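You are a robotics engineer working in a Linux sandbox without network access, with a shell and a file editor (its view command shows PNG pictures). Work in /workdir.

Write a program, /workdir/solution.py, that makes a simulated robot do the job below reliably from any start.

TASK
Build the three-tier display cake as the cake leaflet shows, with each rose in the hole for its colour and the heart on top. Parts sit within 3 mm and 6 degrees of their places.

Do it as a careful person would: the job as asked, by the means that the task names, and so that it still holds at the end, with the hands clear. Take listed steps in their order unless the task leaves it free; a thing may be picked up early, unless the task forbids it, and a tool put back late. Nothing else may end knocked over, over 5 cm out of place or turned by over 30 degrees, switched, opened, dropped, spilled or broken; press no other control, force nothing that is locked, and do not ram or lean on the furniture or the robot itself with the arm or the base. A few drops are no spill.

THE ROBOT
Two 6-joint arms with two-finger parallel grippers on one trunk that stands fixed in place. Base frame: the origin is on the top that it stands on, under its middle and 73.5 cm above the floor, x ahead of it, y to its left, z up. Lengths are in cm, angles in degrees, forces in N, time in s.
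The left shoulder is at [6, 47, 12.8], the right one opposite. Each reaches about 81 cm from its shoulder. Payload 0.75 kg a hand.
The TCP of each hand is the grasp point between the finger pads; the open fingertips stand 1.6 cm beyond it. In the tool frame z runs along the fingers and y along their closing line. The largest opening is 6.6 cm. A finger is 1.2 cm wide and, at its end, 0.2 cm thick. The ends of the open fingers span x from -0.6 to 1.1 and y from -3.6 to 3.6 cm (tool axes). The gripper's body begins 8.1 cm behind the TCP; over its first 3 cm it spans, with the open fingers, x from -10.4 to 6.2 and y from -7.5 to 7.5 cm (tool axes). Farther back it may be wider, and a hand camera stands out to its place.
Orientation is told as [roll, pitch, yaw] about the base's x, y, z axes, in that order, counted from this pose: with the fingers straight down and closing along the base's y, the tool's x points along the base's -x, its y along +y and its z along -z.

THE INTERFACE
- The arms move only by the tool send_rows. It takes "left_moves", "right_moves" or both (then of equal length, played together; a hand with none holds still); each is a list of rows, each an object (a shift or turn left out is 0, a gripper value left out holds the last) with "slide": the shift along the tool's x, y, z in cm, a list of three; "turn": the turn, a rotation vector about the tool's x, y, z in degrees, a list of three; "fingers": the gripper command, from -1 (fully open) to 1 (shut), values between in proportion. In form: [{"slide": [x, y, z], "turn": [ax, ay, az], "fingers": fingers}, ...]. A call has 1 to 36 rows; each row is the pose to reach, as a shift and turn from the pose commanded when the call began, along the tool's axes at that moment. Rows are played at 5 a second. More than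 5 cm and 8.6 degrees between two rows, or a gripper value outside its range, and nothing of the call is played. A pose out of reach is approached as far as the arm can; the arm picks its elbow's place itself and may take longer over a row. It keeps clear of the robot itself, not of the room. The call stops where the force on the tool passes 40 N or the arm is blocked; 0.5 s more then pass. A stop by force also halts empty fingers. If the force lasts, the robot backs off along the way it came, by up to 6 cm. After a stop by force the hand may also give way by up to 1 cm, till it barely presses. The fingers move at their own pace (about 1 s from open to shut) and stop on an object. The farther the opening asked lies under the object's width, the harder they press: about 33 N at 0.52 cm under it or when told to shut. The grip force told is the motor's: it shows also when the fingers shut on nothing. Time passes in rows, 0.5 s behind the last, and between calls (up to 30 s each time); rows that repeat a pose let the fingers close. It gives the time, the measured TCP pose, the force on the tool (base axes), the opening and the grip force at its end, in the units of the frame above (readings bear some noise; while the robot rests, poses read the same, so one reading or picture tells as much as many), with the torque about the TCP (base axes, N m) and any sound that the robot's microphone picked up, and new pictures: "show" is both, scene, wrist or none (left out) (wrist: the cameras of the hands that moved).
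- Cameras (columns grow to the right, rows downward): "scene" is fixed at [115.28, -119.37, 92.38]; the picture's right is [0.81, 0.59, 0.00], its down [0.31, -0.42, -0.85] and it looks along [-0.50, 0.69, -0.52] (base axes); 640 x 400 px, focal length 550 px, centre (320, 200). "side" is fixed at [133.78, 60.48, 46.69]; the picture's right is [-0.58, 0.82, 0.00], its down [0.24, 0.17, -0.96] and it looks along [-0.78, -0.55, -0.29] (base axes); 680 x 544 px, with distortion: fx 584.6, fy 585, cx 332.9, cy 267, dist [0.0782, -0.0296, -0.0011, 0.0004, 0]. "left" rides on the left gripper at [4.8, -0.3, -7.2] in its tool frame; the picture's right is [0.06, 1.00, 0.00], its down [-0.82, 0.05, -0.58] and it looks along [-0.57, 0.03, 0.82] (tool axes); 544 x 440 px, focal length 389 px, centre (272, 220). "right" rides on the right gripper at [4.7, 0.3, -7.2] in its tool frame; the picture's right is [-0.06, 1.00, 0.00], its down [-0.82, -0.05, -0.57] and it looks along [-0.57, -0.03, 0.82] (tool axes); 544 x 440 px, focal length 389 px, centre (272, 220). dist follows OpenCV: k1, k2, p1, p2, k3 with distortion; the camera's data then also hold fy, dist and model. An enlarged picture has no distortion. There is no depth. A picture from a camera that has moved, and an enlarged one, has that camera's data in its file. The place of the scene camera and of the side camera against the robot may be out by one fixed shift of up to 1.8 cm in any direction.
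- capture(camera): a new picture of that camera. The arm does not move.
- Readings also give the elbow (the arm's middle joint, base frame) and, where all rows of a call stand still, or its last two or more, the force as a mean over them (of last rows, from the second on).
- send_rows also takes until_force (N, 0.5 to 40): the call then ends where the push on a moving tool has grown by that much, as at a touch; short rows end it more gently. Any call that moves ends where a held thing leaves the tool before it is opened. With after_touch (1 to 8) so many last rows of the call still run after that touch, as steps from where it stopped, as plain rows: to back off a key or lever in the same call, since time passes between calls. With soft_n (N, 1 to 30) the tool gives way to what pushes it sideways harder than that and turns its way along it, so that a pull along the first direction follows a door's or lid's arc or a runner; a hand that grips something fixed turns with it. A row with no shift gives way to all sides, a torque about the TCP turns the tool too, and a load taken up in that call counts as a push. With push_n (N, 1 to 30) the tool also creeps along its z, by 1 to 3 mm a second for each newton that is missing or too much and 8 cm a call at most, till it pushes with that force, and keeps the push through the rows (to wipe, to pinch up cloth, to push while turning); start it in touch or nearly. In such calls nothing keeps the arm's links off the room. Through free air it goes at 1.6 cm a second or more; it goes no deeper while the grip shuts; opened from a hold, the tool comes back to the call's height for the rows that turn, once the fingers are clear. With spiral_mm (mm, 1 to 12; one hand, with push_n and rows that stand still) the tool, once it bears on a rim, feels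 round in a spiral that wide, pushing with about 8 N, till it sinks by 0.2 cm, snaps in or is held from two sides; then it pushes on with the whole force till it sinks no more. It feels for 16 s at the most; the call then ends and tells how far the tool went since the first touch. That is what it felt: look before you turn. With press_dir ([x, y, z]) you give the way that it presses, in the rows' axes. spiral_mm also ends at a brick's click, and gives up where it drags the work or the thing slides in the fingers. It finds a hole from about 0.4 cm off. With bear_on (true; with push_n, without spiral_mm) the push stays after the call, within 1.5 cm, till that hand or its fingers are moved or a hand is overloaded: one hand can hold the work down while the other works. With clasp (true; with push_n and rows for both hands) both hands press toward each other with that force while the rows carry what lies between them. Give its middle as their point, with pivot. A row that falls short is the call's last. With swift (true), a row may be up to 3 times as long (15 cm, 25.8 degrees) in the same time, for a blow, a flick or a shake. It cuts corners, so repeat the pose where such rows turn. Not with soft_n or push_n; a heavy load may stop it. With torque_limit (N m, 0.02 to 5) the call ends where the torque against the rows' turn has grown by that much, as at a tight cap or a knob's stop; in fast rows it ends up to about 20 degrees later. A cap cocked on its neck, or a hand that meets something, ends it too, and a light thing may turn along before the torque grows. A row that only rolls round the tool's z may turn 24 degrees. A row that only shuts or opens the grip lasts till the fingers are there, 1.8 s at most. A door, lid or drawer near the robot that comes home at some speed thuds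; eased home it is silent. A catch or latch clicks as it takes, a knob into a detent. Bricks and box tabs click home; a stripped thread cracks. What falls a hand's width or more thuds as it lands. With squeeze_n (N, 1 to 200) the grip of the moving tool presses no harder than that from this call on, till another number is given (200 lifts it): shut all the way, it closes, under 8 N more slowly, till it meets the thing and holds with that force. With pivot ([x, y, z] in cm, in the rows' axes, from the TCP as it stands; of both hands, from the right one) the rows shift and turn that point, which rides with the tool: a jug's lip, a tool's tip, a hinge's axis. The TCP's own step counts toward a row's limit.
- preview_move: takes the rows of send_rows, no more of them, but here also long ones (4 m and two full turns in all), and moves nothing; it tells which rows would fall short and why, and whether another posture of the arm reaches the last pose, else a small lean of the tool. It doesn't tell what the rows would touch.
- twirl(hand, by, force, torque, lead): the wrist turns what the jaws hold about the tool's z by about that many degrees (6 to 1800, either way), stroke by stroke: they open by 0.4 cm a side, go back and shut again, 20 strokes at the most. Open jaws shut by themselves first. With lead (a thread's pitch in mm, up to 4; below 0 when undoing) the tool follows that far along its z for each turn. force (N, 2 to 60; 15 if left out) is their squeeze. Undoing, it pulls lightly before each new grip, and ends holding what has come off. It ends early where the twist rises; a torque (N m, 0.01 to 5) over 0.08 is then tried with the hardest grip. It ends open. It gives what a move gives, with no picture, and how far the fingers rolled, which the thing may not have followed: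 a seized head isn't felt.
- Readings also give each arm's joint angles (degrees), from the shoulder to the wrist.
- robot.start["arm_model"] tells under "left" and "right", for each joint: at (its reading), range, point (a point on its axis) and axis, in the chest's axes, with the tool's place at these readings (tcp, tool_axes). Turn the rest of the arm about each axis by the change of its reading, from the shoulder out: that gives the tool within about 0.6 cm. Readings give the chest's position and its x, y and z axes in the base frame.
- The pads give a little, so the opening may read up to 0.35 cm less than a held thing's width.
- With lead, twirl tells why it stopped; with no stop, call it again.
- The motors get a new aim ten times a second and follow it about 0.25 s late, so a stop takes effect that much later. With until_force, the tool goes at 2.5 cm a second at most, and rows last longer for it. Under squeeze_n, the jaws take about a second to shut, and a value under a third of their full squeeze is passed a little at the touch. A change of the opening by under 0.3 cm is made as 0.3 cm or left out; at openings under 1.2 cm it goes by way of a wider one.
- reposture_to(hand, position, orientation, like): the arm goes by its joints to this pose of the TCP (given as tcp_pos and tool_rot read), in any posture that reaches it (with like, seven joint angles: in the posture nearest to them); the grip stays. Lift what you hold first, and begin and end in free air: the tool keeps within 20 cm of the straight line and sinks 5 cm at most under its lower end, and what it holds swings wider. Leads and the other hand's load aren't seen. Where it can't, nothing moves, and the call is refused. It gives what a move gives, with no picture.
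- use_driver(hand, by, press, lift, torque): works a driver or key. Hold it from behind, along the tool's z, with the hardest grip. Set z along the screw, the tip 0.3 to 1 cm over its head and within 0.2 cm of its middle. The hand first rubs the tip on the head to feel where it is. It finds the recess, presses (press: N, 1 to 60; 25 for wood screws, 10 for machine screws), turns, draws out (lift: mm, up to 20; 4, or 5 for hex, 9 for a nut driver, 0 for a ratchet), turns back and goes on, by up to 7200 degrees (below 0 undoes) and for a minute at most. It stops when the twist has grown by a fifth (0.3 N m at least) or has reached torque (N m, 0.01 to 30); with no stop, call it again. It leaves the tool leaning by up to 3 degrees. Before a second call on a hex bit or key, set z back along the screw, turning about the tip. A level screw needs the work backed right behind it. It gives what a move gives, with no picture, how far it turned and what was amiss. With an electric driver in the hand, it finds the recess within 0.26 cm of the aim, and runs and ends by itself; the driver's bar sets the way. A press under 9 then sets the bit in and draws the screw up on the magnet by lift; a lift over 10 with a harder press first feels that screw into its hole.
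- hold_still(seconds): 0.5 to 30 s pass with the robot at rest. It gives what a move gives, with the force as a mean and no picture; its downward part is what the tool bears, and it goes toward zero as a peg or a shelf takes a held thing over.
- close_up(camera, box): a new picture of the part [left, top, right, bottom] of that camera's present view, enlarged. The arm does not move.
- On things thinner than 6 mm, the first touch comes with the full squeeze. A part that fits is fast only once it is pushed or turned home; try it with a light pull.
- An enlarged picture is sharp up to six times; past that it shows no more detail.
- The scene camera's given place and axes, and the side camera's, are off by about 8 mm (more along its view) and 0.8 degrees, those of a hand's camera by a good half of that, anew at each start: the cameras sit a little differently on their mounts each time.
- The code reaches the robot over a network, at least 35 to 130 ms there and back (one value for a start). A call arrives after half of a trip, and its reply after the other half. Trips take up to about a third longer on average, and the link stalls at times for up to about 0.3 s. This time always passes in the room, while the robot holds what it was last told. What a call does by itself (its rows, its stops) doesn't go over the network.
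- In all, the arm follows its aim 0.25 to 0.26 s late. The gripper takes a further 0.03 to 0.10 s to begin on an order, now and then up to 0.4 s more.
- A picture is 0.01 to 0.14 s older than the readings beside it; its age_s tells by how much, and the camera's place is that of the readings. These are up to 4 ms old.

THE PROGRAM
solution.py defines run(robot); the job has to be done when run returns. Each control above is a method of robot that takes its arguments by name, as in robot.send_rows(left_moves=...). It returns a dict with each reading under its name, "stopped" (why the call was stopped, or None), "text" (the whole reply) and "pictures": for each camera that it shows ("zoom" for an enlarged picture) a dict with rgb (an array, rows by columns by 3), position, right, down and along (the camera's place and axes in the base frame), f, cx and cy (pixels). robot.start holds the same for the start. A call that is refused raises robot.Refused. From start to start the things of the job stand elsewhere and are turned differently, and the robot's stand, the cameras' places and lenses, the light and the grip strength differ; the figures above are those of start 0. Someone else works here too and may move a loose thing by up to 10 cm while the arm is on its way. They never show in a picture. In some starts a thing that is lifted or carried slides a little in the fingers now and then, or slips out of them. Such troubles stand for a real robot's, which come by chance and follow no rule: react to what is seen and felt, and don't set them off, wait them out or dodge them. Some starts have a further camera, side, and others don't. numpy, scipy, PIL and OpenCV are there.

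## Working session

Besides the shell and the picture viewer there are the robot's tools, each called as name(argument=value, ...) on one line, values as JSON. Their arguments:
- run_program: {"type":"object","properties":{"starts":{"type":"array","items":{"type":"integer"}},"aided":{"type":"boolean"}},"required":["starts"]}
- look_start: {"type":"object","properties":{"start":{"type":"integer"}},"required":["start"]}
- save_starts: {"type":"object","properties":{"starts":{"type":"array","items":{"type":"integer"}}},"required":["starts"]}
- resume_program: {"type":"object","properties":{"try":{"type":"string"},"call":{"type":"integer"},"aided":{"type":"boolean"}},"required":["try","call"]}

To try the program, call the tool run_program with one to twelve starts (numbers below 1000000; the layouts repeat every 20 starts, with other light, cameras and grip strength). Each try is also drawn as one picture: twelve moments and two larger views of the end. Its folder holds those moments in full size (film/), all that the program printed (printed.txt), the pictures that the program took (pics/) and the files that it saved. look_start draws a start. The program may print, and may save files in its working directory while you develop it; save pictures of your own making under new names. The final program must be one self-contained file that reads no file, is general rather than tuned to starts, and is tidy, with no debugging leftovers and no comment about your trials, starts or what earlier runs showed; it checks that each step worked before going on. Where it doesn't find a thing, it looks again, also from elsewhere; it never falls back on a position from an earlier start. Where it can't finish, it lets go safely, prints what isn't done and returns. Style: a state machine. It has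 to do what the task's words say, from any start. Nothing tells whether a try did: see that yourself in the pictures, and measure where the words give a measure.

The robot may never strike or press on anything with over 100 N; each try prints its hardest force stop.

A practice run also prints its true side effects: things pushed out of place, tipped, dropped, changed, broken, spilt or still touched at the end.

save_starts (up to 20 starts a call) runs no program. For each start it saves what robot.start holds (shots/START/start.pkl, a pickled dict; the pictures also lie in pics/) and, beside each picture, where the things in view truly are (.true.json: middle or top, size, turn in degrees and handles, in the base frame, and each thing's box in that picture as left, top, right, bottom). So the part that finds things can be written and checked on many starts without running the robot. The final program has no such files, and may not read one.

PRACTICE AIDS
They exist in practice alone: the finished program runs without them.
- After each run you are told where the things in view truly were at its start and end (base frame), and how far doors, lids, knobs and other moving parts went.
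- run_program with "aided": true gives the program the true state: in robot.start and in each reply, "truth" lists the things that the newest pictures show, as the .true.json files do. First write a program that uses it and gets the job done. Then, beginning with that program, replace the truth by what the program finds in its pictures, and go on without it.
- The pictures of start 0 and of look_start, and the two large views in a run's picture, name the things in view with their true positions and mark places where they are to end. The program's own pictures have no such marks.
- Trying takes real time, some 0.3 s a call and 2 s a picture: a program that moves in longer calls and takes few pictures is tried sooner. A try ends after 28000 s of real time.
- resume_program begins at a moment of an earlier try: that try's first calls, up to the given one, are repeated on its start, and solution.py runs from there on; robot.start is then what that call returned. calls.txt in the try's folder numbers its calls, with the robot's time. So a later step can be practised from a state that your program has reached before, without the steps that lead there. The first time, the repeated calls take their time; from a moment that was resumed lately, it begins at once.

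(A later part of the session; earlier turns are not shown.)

run_program(starts=[101,103,105,108,111,113,114,115], aided=true)

```text
start 101: the program ran to its end; ended at 529 s after 394 calls; force stops 1, the hardest at 41 N; side effects: dc pillar5 is still touched; picture: runs/018_start101/film.png
truly, at the start (base frame, cm): bottom tier middle [42.5, -2.5, 4.1], turned 90.0 degrees; pillar middle [52.9, -17.3, 4.5], turned 60.0 degrees; pillar middle [62.7, -16.3, 4.5], turned 25.0 degrees; pillar middle [28.5, -26.5, 1.4], turned 91.0 degrees; pillar middle [30.3, -31.1, 3.3], turned -85.0 degrees; pillar middle [41.2, -20.2, 4.5], turned 64.0 degrees; red rose middle [62.3, -50.4, 1.1], turned -16.0 degrees; red rose middle [55.9, -10.5, 3.0], turned -107.0 degrees; middle tier middle [38.5, 17.5, 4.9], turned 90.0 degrees; red rose middle [49.3, 11.6, 3.0], turned -99.0 degrees; pink rose middle [63.8, -21.3, 3.0], turned 47.0 degrees; pink rose middle [63.6, -7.0, 3.0], turned 115.0 degrees; pillar middle [60.5, -36.3, 4.5], turned 42.0 degrees; pink rose middle [57.4, 28.8, 3.0], turned -10.0 degrees; yellow rose middle [56.6, 5.1, 3.0], turned 12.0 degrees; yellow rose middle [64.5, -11.5, 1.8], turned -172.0 degrees
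truly, at the end (base frame, cm): bottom tier middle [41.3, 0.9, 4.1], turned 101.0 degrees; pillar middle [44.3, -2.6, 8.5], turned 88.0 degrees; pillar middle [42.7, 5.3, 8.5], turned 124.0 degrees; pillar middle [28.4, -27.0, 1.4], turned 105.0 degrees; pillar middle [48.5, -16.3, 2.2], turned 91.0 degrees; pillar middle [33.5, -55.1, 26.0], turned 48.0 degrees; red rose middle [62.3, -50.4, 1.1], turned -16.0 degrees; red rose middle [55.9, -10.4, 3.0], turned -107.0 degrees; middle tier middle [38.5, 17.6, 4.9], turned 90.0 degrees; red rose middle [49.3, 11.7, 3.0], turned -99.0 degrees; pink rose middle [63.8, -21.3, 3.0], turned 47.0 degrees; pink rose middle [63.6, -7.0, 3.0], turned 115.0 degrees; pillar middle [60.5, -36.3, 4.5], turned 42.0 degrees; pink rose middle [57.4, 28.9, 3.0], turned -10.0 degrees; yellow rose middle [56.6, 5.2, 3.0], turned 12.0 degrees; yellow rose middle [64.5, -11.5, 1.8], turned -172.0 degrees
seated 0 visits {'survey': 6, 'approach': 4, 'recover': 2} calls 394 cpu 92 MB 389

start 103: the program ran to its end; ended at 1565 s after 965 calls; force stops 0; side effects: dc pillar1 is still touched; dc pillar4 is still touched; picture: runs/018_start103/film.png
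truly, at the start (base frame, cm): bottom tier middle [57.4, 0.5, 4.1], turned 90.0 degrees; pillar middle [66.8, -17.3, 4.5], turned -137.0 degrees; pillar middle [62.5, -13.8, 4.5], turned -35.0 degrees; pillar middle [39.3, 5.6, 4.5], turned -115.0 degrees; pillar middle [36.6, -31.1, 4.5], turned 62.0 degrees; pillar middle [38.9, -1.8, 4.5], turned -21.0 degrees; red rose middle [47.3, -36.1, 1.8], turned 152.0 degrees; red rose middle [54.9, -15.7, 3.0], turned 86.0 degrees; middle tier middle [43.5, 22.5, 4.9], turned 90.0 degrees; red rose middle [43.7, 8.9, 3.0], turned 134.0 degrees; pink rose middle [64.7, -29.1, 3.0], turned -64.0 degrees; pink rose middle [57.0, -40.2, 1.0], turned 82.0 degrees; pillar middle [31.8, -35.4, 1.0], turned -89.0 degrees; pink rose middle [62.6, 41.5, 1.8], turned -13.0 degrees; yellow rose middle [69.5, -24.9, 1.8], turned 73.0 degrees; yellow rose middle [39.6, -36.1, 1.8], turned 95.0 degrees
truly, at the end (base frame, cm): bottom tier middle [53.9, -6.0, 4.1], turned 79.0 degrees; pillar middle [55.9, -4.2, 11.5], turned -171.0 degrees; pillar middle [51.3, 9.2, 2.2], turned -91.0 degrees; pillar middle [57.0, -2.4, 8.5], turned -107.0 degrees; pillar middle [55.3, -10.4, 8.5], turned 104.0 degrees; pillar middle [49.4, -5.1, 8.5], turned -48.0 degrees; red rose middle [47.3, -36.1, 1.8], turned 152.0 degrees; red rose middle [53.0, -16.6, 3.1], turned 86.0 degrees; middle tier middle [43.4, 22.4, 4.9], turned 90.0 degrees; red rose middle [43.5, 8.8, 3.0], turned 134.0 degrees; pink rose middle [64.5, -29.2, 3.0], turned -64.0 degrees; pink rose middle [61.3, -7.5, 7.2], turned -27.0 degrees; pillar middle [31.8, -35.4, 1.0], turned -89.0 degrees; pink rose middle [62.6, 41.5, 1.8], turned -13.0 degrees; yellow rose middle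 [69.5, -24.9, 1.8], turned 73.0 degrees; yellow rose middle [39.6, -36.1, 1.8], turned 95.0 degrees
seated 2 visits {'survey': 18, 'approach': 9, 'recover': 1} calls 965 cpu 218 MB 443

start 105: the program ran to its end; ended at 352 s after 220 calls; force stops 0; side effects: dc pillar3 is still touched; picture: runs/018_start105/film.png
truly, at the start (base frame, cm): bottom tier middle [42.5, -2.5, 4.1], turned 90.0 degrees; pillar middle [62.8, -35.9, 4.5], turned 164.0 degrees; pillar middle [41.3, -39.7, 4.5], turned -15.0 degrees; pillar middle [63.7, -16.6, 4.5], turned -125.0 degrees; pillar middle [38.2, -17.5, 4.5], turned -33.0 degrees; pillar middle [61.4, -12.2, 4.5], turned 149.0 degrees; red rose middle [45.5, -19.7, 3.0], turned 84.0 degrees; red rose middle [51.4, -28.6, 2.3], turned -114.0 degrees; middle tier middle [38.4, 29.4, 4.9], turned 91.0 degrees; red rose middle [62.9, 31.3, 3.0], turned 60.0 degrees; pink rose middle [33.3, -18.5, 3.0], turned 121.0 degrees; pink rose middle [64.2, -23.4, 1.7], turned -149.0 degrees; pillar middle [51.4, -16.4, 4.5], turned 139.0 degrees; pink rose middle [56.1, 10.8, 3.0], turned 158.0 degrees; yellow rose middle [37.1, -41.2, 1.8], turned 101.0 degrees; yellow rose middle [30.4, -27.8, 1.8], turned 43.0 degrees
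truly, at the end (base frame, cm): bottom tier middle [42.5, -2.5, 4.1], turned 90.0 degrees; pillar middle [62.8, -35.9, 4.5], turned 164.0 degrees; pillar middle [41.3, -39.7, 8.4], turned -15.0 degrees; pillar middle [63.7, -16.6, 4.5], turned -125.0 degrees; pillar middle [38.2, -17.5, 4.5], turned -33.0 degrees; pillar middle [44.8, 1.5, 8.5], turned 171.0 degrees; red rose middle [45.5, -19.7, 3.0], turned 84.0 degrees; red rose middle [51.4, -28.6, 2.3], turned -114.0 degrees; middle tier middle [38.4, 29.4, 4.9], turned 91.0 degrees; red rose middle [62.9, 31.3, 3.0], turned 60.0 degrees; pink rose middle [33.3, -18.5, 3.0], turned 121.0 degrees; pink rose middle [64.2, -23.4, 1.7], turned -149.0 degrees; pillar middle [44.8, -6.5, 8.5], turned 154.0 degrees; pink rose middle [56.1, 10.8, 3.0], turned 158.0 degrees; yellow rose middle [37.1, -41.2, 1.8], turned 101.0 degrees; yellow rose middle [30.4, -27.8, 1.8], turned 43.0 degrees
Traceback (most recent call last):
  File "solution.py", line 3863, in run
    else: b=DEV['b']=Builder(robot); b.run(b.prepare)
                                     ~~~~~^^^^^^^^^^^
  File "solution.py", line 1817, in run
    state = state()
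  File "solution.py", line 3855, in g
    print('[%d t%d cpu%d] %s%s'%(DEV['n'],DEV['t'],time.process_time(),name,extra),flush=True); return f(b)
                                                                                                       ~^^^
  File "solution.py", line 2020, in carry
    places = [place for place in self.open_places(steps[0]) if place.kind == part.kind] if steps else []
                                 ~~~~~~~~~~~~~~~~^^^^^^^^^^
  File "solution.py", line 1863, in open_places
    return [place for kind in kinds for place in places_on(self.cake()[tier], kind) if place not in filled]
                                                           ~~~~~~~~~~~^^^^^^
KeyError: 'bottom'
seated 0 visits {'survey': 6, 'approach': 3, 'recover': 0} calls 220 cpu 85 MB 389

start 108: the program ran to its end; ended at 762 s after 504 calls; force stops 0; side effects: dc pillar4 is still touched; picture: runs/018_start108/film.png
truly, at the start (base frame, cm): bottom tier middle [47.4, -5.1, 4.1], turned 32.0 degrees; pillar middle [60.1, -40.1, 4.5], turned 121.0 degrees; pillar middle [63.2, -22.3, 4.5], turned -167.0 degrees; pillar middle [40.4, -22.8, 4.0], turned -73.0 degrees; pillar middle [31.6, -24.1, 4.5], turned 18.0 degrees; pillar middle [53.1, -22.8, 4.5], turned 117.0 degrees; red rose middle [49.7, -41.1, 1.8], turned 10.0 degrees; red rose middle [42.9, -40.2, 3.0], turned -164.0 degrees; middle tier middle [38.5, 17.5, 4.9], turned 90.0 degrees; red rose middle [45.1, 27.8, 3.0], turned 145.0 degrees; pink rose middle [57.5, -25.5, 3.0], turned 164.0 degrees; pink rose middle [30.1, -28.7, 1.8], turned 164.0 degrees; pillar middle [36.3, -39.6, 4.5], turned -63.0 degrees; pink rose middle [53.4, 34.0, 3.0], turned 109.0 degrees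; yellow rose middle [60.3, -31.8, 3.0], turned -96.0 degrees; yellow rose middle [64.8, -13.3, 1.8], turned -86.0 degrees
truly, at the end (base frame, cm): bottom tier middle [46.4, -6.5, 4.1], turned 32.0 degrees; pillar middle [60.0, -40.2, 4.5], turned 121.0 degrees; pillar middle [44.2, -10.5, 8.5], turned -177.0 degrees; pillar middle [31.0, -54.1, 27.6], turned -86.0 degrees; pillar middle [51.0, -6.3, 8.5], turned -13.0 degrees; pillar middle [44.0, -2.6, 8.5], turned 140.0 degrees; red rose middle [49.7, -41.1, 1.8], turned 10.0 degrees; red rose middle [42.8, -40.3, 3.0], turned -164.0 degrees; middle tier middle [38.4, 17.4, 4.9], turned 90.0 degrees; red rose middle [45.0, 27.7, 3.0], turned 145.0 degrees; pink rose middle [57.4, -25.6, 3.0], turned 164.0 degrees; pink rose middle [30.1, -28.7, 1.8], turned 164.0 degrees; pillar middle [36.2, -39.7, 4.5], turned -63.0 degrees; pink rose middle [53.3, 33.9, 3.0], turned 109.0 degrees; yellow rose middle [60.2, -31.9, 3.0], turned -96.0 degrees; yellow rose middle [64.8, -13.3, 1.8], turned -86.0 degrees
seated 1 visits {'survey': 7, 'approach': 4, 'recover': 0} calls 504 cpu 114 MB 400

start 111: the program ran to its end; ended at 1890 s after 1282 calls; force stops 0; side effects: dc pillar1 is still touched; dc pillar4 is still touched; picture: runs/018_start111/film.png
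truly, at the start (base frame, cm): bottom tier middle [42.5, -2.5, 4.1], turned 90.0 degrees; pillar middle [39.1, -15.8, 4.5], turned -112.0 degrees; pillar middle [47.8, -39.8, 4.5], turned -106.0 degrees; pillar middle [62.9, -23.9, 4.5], turned 47.0 degrees; pillar middle [41.0, -39.6, 2.8], turned 177.0 degrees; pillar middle [40.9, -18.4, 2.2], turned -78.0 degrees; red rose middle [58.4, -10.8, 3.0], turned -100.0 degrees; red rose middle [30.3, -36.8, 1.8], turned -19.0 degrees; middle tier middle [37.4, 17.8, 4.9], turned 95.0 degrees; red rose middle [49.9, 11.9, 3.0], turned 13.0 degrees; pink rose middle [46.5, -18.9, 3.0], turned 148.0 degrees; pink rose middle [59.6, -33.6, 3.0], turned 156.0 degrees; pillar middle [61.6, -6.4, 4.5], turned -51.0 degrees; pink rose middle [57.7, 20.7, 3.0], turned 28.0 degrees; yellow rose middle [57.9, -41.2, 1.8], turned 158.0 degrees; yellow rose middle [64.7, -11.0, 1.8], turned 27.0 degrees
truly, at the end (base frame, cm): bottom tier middle [40.1, -2.5, 4.1], turned 84.0 degrees; pillar middle [43.4, -6.6, 12.6], turned 85.0 degrees; pillar middle [35.6, -2.0, 8.5], turned -34.0 degrees; pillar middle [41.8, -6.7, 8.5], turned 140.0 degrees; pillar middle [35.8, -29.8, 4.7], turned -115.0 degrees; pillar middle [40.8, -18.2, 2.2], turned -78.0 degrees; red rose middle [58.3, -10.6, 3.0], turned -100.0 degrees; red rose middle [30.3, -36.8, 1.8], turned -19.0 degrees; middle tier middle [37.3, 18.0, 4.9], turned 95.0 degrees; red rose middle [49.8, 12.1, 3.0], turned 13.0 degrees; pink rose middle [46.4, -18.7, 3.0], turned 148.0 degrees; pink rose middle [59.5, -33.4, 3.0], turned 156.0 degrees; pillar middle [42.8, 1.3, 8.5], turned -41.0 degrees; pink rose middle [50.0, 19.2, 3.2], turned 7.0 degrees; yellow rose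 middle [57.9, -41.2, 1.8], turned 158.0 degrees; yellow rose middle [64.7, -11.0, 1.8], turned 27.0 degrees
seated 1 visits {'survey': 31, 'approach': 7, 'recover': 3} calls 1282 cpu 422 MB 425

start 113: the program ran to its end; ended at 2024 s after 1225 calls; force stops 0; side effects: none; picture: runs/018_start113/film.png
truly, at the start (base frame, cm): bottom tier middle [42.5, -2.5, 4.1], turned 90.0 degrees; pillar middle [57.5, -3.6, 4.5], turned 23.0 degrees; pillar middle [46.4, -21.7, 4.5], turned 145.0 degrees; pillar middle [62.1, -23.3, 2.2], turned -90.0 degrees; pillar middle [41.9, -50.6, 1.0], turned -84.0 degrees; pillar middle [60.5, -33.0, 4.5], turned 39.0 degrees; red rose middle [38.8, -23.9, 2.6], turned 161.0 degrees; red rose middle [52.2, -28.7, 3.0], turned -144.0 degrees; middle tier middle [38.5, 18.3, 4.9], turned 80.0 degrees; red rose middle [58.7, 9.3, 3.0], turned 65.0 degrees; pink rose middle [33.0, -25.3, 3.0], turned 148.0 degrees; pink rose middle [61.7, -1.9, 3.0], turned 168.0 degrees; pillar middle [51.5, -19.1, 4.5], turned 28.0 degrees; pink rose middle [63.2, -10.7, 3.0], turned -70.0 degrees; yellow rose middle [41.8, -19.0, 3.0], turned 122.0 degrees; yellow rose middle [57.9, -9.3, 3.0], turned -98.0 degrees
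truly, at the end (base frame, cm): bottom tier middle [41.2, -2.1, 4.1], turned 88.0 degrees; pillar middle [35.8, -35.9, 4.7], turned 73.0 degrees; pillar middle [36.6, -2.0, 8.5], turned -179.0 degrees; pillar middle [61.9, -23.3, 2.2], turned -90.0 degrees; pillar middle [41.9, -50.6, 1.0], turned -84.0 degrees; pillar middle [43.6, 1.8, 8.5], turned 126.0 degrees; red rose middle [38.6, -23.9, 2.6], turned 163.0 degrees; red rose middle [50.6, -20.9, 3.0], turned 165.0 degrees; middle tier middle [38.4, 18.4, 4.9], turned 80.0 degrees; red rose middle [58.5, 9.4, 3.0], turned 65.0 degrees; pink rose middle [32.8, -25.2, 3.0], turned 148.0 degrees; pink rose middle [61.5, -1.8, 3.0], turned 168.0 degrees; pillar middle [43.3, -6.1, 8.5], turned 37.0 degrees; pink rose middle [63.0, -10.6, 3.0], turned -70.0 degrees; yellow rose middle [41.6, -18.9, 3.0], turned 122.0 degrees; yellow rose middle [57.7, -9.2, 3.0], turned -98.0 degrees
seated 0 visits {'survey': 43, 'approach': 4, 'recover': 0} calls 1225 cpu 512 MB 429

start 114: the program ran to its end; ended at 1725 s after 1162 calls; force stops 0; side effects: none; picture: runs/018_start114/film.png
truly, at the start (base frame, cm): bottom tier middle [47.5, 2.5, 4.1], turned 90.0 degrees; pillar middle [33.5, -23.2, 1.4], turned 109.0 degrees; pillar middle [65.9, -4.8, 4.5], turned 61.0 degrees; pillar middle [54.3, -35.4, 4.5], turned 166.0 degrees; pillar middle [37.6, -16.7, 4.5], turned 73.0 degrees; pillar middle [64.0, -15.8, 4.5], turned 152.0 degrees; red rose middle [38.0, -12.6, 3.0], turned -105.0 degrees; red rose middle [54.9, -14.6, 3.0], turned 80.0 degrees; middle tier middle [43.5, 22.5, 4.9], turned 90.0 degrees; red rose middle [61.2, 32.7, 3.0], turned 120.0 degrees; pink rose middle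 [49.4, -14.7, 3.0], turned -72.0 degrees; pink rose middle [64.8, -21.2, 3.0], turned 30.0 degrees; pillar middle [45.5, -19.7, 4.1], turned -38.0 degrees; pink rose middle [63.5, 6.6, 3.0], turned 117.0 degrees; yellow rose middle [29.1, -31.2, 1.8], turned 33.0 degrees; yellow rose middle [50.4, -31.3, 2.3], turned -73.0 degrees
truly, at the end (base frame, cm): bottom tier middle [45.5, -0.8, 4.1], turned 92.0 degrees; pillar middle [61.4, -8.6, 2.2], turned -150.0 degrees; pillar middle [60.7, 10.2, 2.2], turned -55.0 degrees; pillar middle [54.3, -35.4, 4.5], turned 166.0 degrees; pillar middle [47.6, 3.3, 8.5], turned 176.0 degrees; pillar middle [47.8, -4.7, 8.5], turned -179.0 degrees; red rose middle [38.0, -12.6, 3.0], turned -105.0 degrees; red rose middle [54.9, -14.6, 3.0], turned 80.0 degrees; middle tier middle [43.5, 22.5, 4.9], turned 90.0 degrees; red rose middle [61.2, 32.7, 3.0], turned 120.0 degrees; pink rose middle [49.4, -14.7, 3.0], turned -72.0 degrees; pink rose middle [64.8, -21.2, 3.0], turned 30.0 degrees; pillar middle [41.1, -31.0, 4.7], turned -11.0 degrees; pink rose middle [63.5, 6.6, 3.0], turned 117.0 degrees; yellow rose middle [29.4, -29.5, 1.1], turned -22.0 degrees; yellow rose middle [50.4, -31.3, 2.3], turned -73.0 degrees
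seated 0 visits {'survey': 28, 'approach': 8, 'recover': 1} calls 1162 cpu 297 MB 430

start 115: the program ran to its end; ended at 1671 s after 1107 calls; force stops 0; side effects: dc pillar0 is still touched; picture: runs/018_start115/film.png
truly, at the start (base frame, cm): bottom tier middle [53.3, -4.6, 4.1], turned -50.0 degrees; pillar middle [33.6, -9.9, 4.5], turned 141.0 degrees; pillar middle [31.6, -29.2, 3.3], turned 171.0 degrees; pillar middle [33.7, -20.3, 4.5], turned 67.0 degrees; pillar middle [30.1, -36.5, 1.4], turned 137.0 degrees; pillar middle [48.5, -37.8, 4.5], turned -71.0 degrees; red rose middle [54.2, -40.4, 1.8], turned -44.0 degrees; red rose middle [62.3, -30.9, 3.0], turned 104.0 degrees; middle tier middle [40.2, 18.0, 4.9], turned 90.0 degrees; red rose middle [64.0, 33.0, 3.0], turned -111.0 degrees; pink rose middle [63.1, -25.9, 3.0], turned 18.0 degrees; pink rose middle [63.0, -38.8, 3.0], turned -80.0 degrees; pillar middle [34.7, -3.5, 4.5], turned 51.0 degrees; pink rose middle [61.6, 28.0, 3.0], turned -130.0 degrees; yellow rose middle [46.8, -32.8, 2.3], turned -92.0 degrees; yellow rose middle [52.8, -34.9, 3.0], turned 14.0 degrees
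truly, at the end (base frame, cm): bottom tier middle [61.0, 3.5, 4.1], turned -53.0 degrees; pillar middle [39.3, 4.8, 2.2], turned -59.0 degrees; pillar middle [56.7, 5.4, 8.5], turned -86.0 degrees; pillar middle [64.7, 6.4, 8.5], turned 90.0 degrees; pillar middle [57.7, 5.0, 14.3], turned -149.0 degrees; pillar middle [37.2, -36.5, 3.9], turned -5.0 degrees; red rose middle [54.2, -40.4, 1.8], turned -44.0 degrees; red rose middle [62.3, -30.6, 3.0], turned 104.0 degrees; middle tier middle [40.2, 18.3, 4.9], turned 90.0 degrees; red rose middle [64.0, 33.3, 3.0], turned -111.0 degrees; pink rose middle [63.1, -25.6, 3.0], turned 18.0 degrees; pink rose middle [63.1, -38.5, 3.0], turned -80.0 degrees; pillar middle [38.8, -12.6, 2.2], turned 149.0 degrees; pink rose middle [61.6, 28.3, 3.0], turned -130.0 degrees; yellow rose middle [46.9, -32.6, 2.3], turned -92.0 degrees; yellow rose middle [52.9, -34.7, 3.0], turned 14.0 degrees
seated 0 visits {'survey': 19, 'approach': 7, 'recover': 0} calls 1107 cpu 220 MB 453
```

```bash
cd /workdir; ls runs/018_start105/pics | wc -l; cut -c1-190 runs/018_start105/trace.txt | head -60
```

```text
218
[0 t0 cpu0] prepare
[17 t24 cpu1] survey
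   look [18]
   look [19]
   look [20]
   look [22] l fit 0.52 hand 2.50/4.4
   look [24] l fit 0.49 hand 0.17/0.5
   look [26] l fit 0.67 hand 0.15/0.2
   look [28] l fit 0.59 hand 0.06/0.3
   look [30] l fit 0.67 hand 0.11/0.1
   look [32] l fit 0.64 hand 0.03/0.2
   look [35] r fit 0.74 hand 2.25/3.0
   look [37] r fit 0.68 hand 0.13/0.2
   look [39] r fit 0.82 hand 0.05/0.2
   look [41] r fit 0.64 hand 0.11/0.3
   look [43] r fit 0.75 hand 0.14/0.2
   look [45] r fit 0.65 hand 0.08/0.1
Not found: nothing
[46 t85 cpu30] choose RESUME 46
The right arm takes a pillar to the cake.
[46 t85 cpu33] approach pillar [ 63.49 -11.06   4.61] axis [-0.01 -0.02  1.  ] tool z [ 0.67 -0.12 -0.73] y [0.2  0.98 0.02] -> [46.9   2.62  5.25] safety 2.00 w 1.8
   look [48, 49] r fit 0.56 hand 0.06/0.1 | part a 0.62 d[-0.01 -0.05 -0.12] 1
[49 t93 cpu33] take
   look [51, 52] r fit 0.57 hand 0.05/0.1 | part a 0.66 d[-0.    0.   -0.01] 0
[55 t102 cpu34] lift
   look [58, 59] r fit 0.53 hand 0.07/0.0 | part a 0.48 d[-0.02 -0.04 -0.04] 1 | in hand [-0.08 -0.01  0.06  0.14  0.3  -0.07] w 1.38
[59 t105 cpu34] carry
   look [61, 62] r fit 0.51 hand 0.06/0.1 | part a 0.42 d[-0.04 -0.02  0.05] 0 | to target [-0.28  0.25  3.76] tilt 0.5
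[62 t110 cpu35] align
   look [66, 67] r fit 0.50 hand 0.06/0.1 | part a 0.37 d[ 0.03 -0.03 -0.  ] 0 | to target [ 0.03 -0.03  2.06] tilt 0.8
[67 t115 cpu35] insert
   look [70, 71] r fit 0.51 hand 0.07/0.2 | part a 0.32 d[-0.16 -0.08  0.01] 3 | to target [-0.06 -0.05  0.96] tilt 2.9
   look [75, 76] r fit 0.43 hand 0.07/0.2 | part a 0.27 d[-0.12 -0.09 -0.09] 3 | to target [-0.01 -0.09  0.16] tilt 3.4
[76 t124 cpu36] release
[77 t127 cpu36] withdraw
   look [79, 80] r fit 0.49 hand 0.03/0.1 | part a 0.43 d[-0.    0.04 -0.17] 6 | to place [-0.01 -0.05 -0.  ] tilt 0.6
The pillar sits in its place.
[81 t131 cpu37] choose RESUME 81
The right arm takes a pillar to the cake.
[81 t131 cpu37] approach pillar [ 53.5  -15.28   4.51] axis [-0.  0.  1.] tool z [-0.05  0.76 -0.64] y [-1.   -0.06 -0.  ] -> [46.89 -5.35  5.26] safety 2.00 w 1.8
The middle tier is not where it was.
The pillar is not where it was.
The yellow rose is not where it was.
   look [84, 85] r fit 0.51 hand 0.04/0.3 | part a 0.65 d[-0.03  0.01  0.01] 0
[85 t140 cpu38] take
The top tier is not where it was.
   look [87, 88] r fit 0.59 hand 0.04/0.1 | part a 0.64 d[ 0.   -0.01 -0.01] 0
[90 t149 cpu39] lift
   look [92, 93] r fit 0.43 hand 0.05/0.1 | part a 0.30 d[-0.02  0.    0.08] 1 | in hand [ 0.13 -0.01  0.01 -0.22 -0.63  0.24] w 1.41
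[93 t151 cpu40] carry
The heart is not where it was.
   look [95, 96] r fit 0.48 hand 0.05/0.3 | part a 0.37 d[ 0.08 -0.1  -0.04] 2 | to target [-0.23 -0.06  3.52] tilt 2.3
[96 t155 cpu40] align
   look [107, 108] r fit 0.45 hand 0.03/0.2 | part a 0.33 d[-0.05  0.13 -0.02] 2 | to target [-0.12  0.08  2.21] tilt 1.0
   look [113, 114] r fit 0.46 hand 0.04/0.2 | part a 0.31 d[0.   0.03 0.04] 1 | to target [-0.01  0.04  2.12] tilt 0.8
[114 t175 cpu41] insert
   look [116, 117] r fit 0.40 hand 0.04/0.3 | part a 0.27 d[ 0.01  0.03 -0.04] 1 | to target [-0.01  0.07  1.17] tilt 1.3
   look [119, 120] r fit 0.40 hand 0.07/0.2 | part a 0.24 d[ 0.   -0.02  0.02] 1 | to target [0.05 0.05 0.06] tilt 0.8
[120 t179 cpu42] release
[121 t182 cpu42] withdraw
```

```bash
cd /workdir && python3 lab/see.py 018_start105 66 67 84 119 net=1 cols=4 k=0.9; sed -n 61,90p runs/018_start105/trace.txt | cut -c1-150
```

```text
   look [123, 124] r fit 0.47 hand 0.08/0.1 | part a 0.39 d[-0.01  0.   -0.  ] 1 | to place [0.04 0.05 0.06] tilt 1.0
The pillar sits in its place.
[124 t185 cpu43] choose
[124 t185 cpu43] survey
   look [125]
The pillar is not where it was.
   look [126]
   look [127]
The red rose is not where it was.
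   look [130] l fit 0.64 hand 0.10/0.1
   look [132] l fit 0.65 hand 0.04/0.1
   look [134] l fit 0.67 hand 0.08/0.2
   look [136] l fit 0.67 hand 0.09/0.1
   look [138] l fit 0.66 hand 0.05/0.1
   look [140] l fit 0.58 hand 0.06/0.1
   look [143] r fit 0.59 hand 0.02/0.1
   look [145] r fit 0.59 hand 0.04/0.1
Not found: yellow rose
[145 t217 cpu54] choose
[145 t217 cpu54] survey
The pillar is not where it was.
The pillar is not where it was.
   look [146]
   look [147]
The pillar is not where it was.
The yellow rose is not where it was.
   look [150] l fit 0.58 hand 0.03/0.2
The pillar is not where it was.
   look [152] l fit 0.62 hand 0.05/0.1
   look [154] l fit 0.63 hand 0.06/0.2
```

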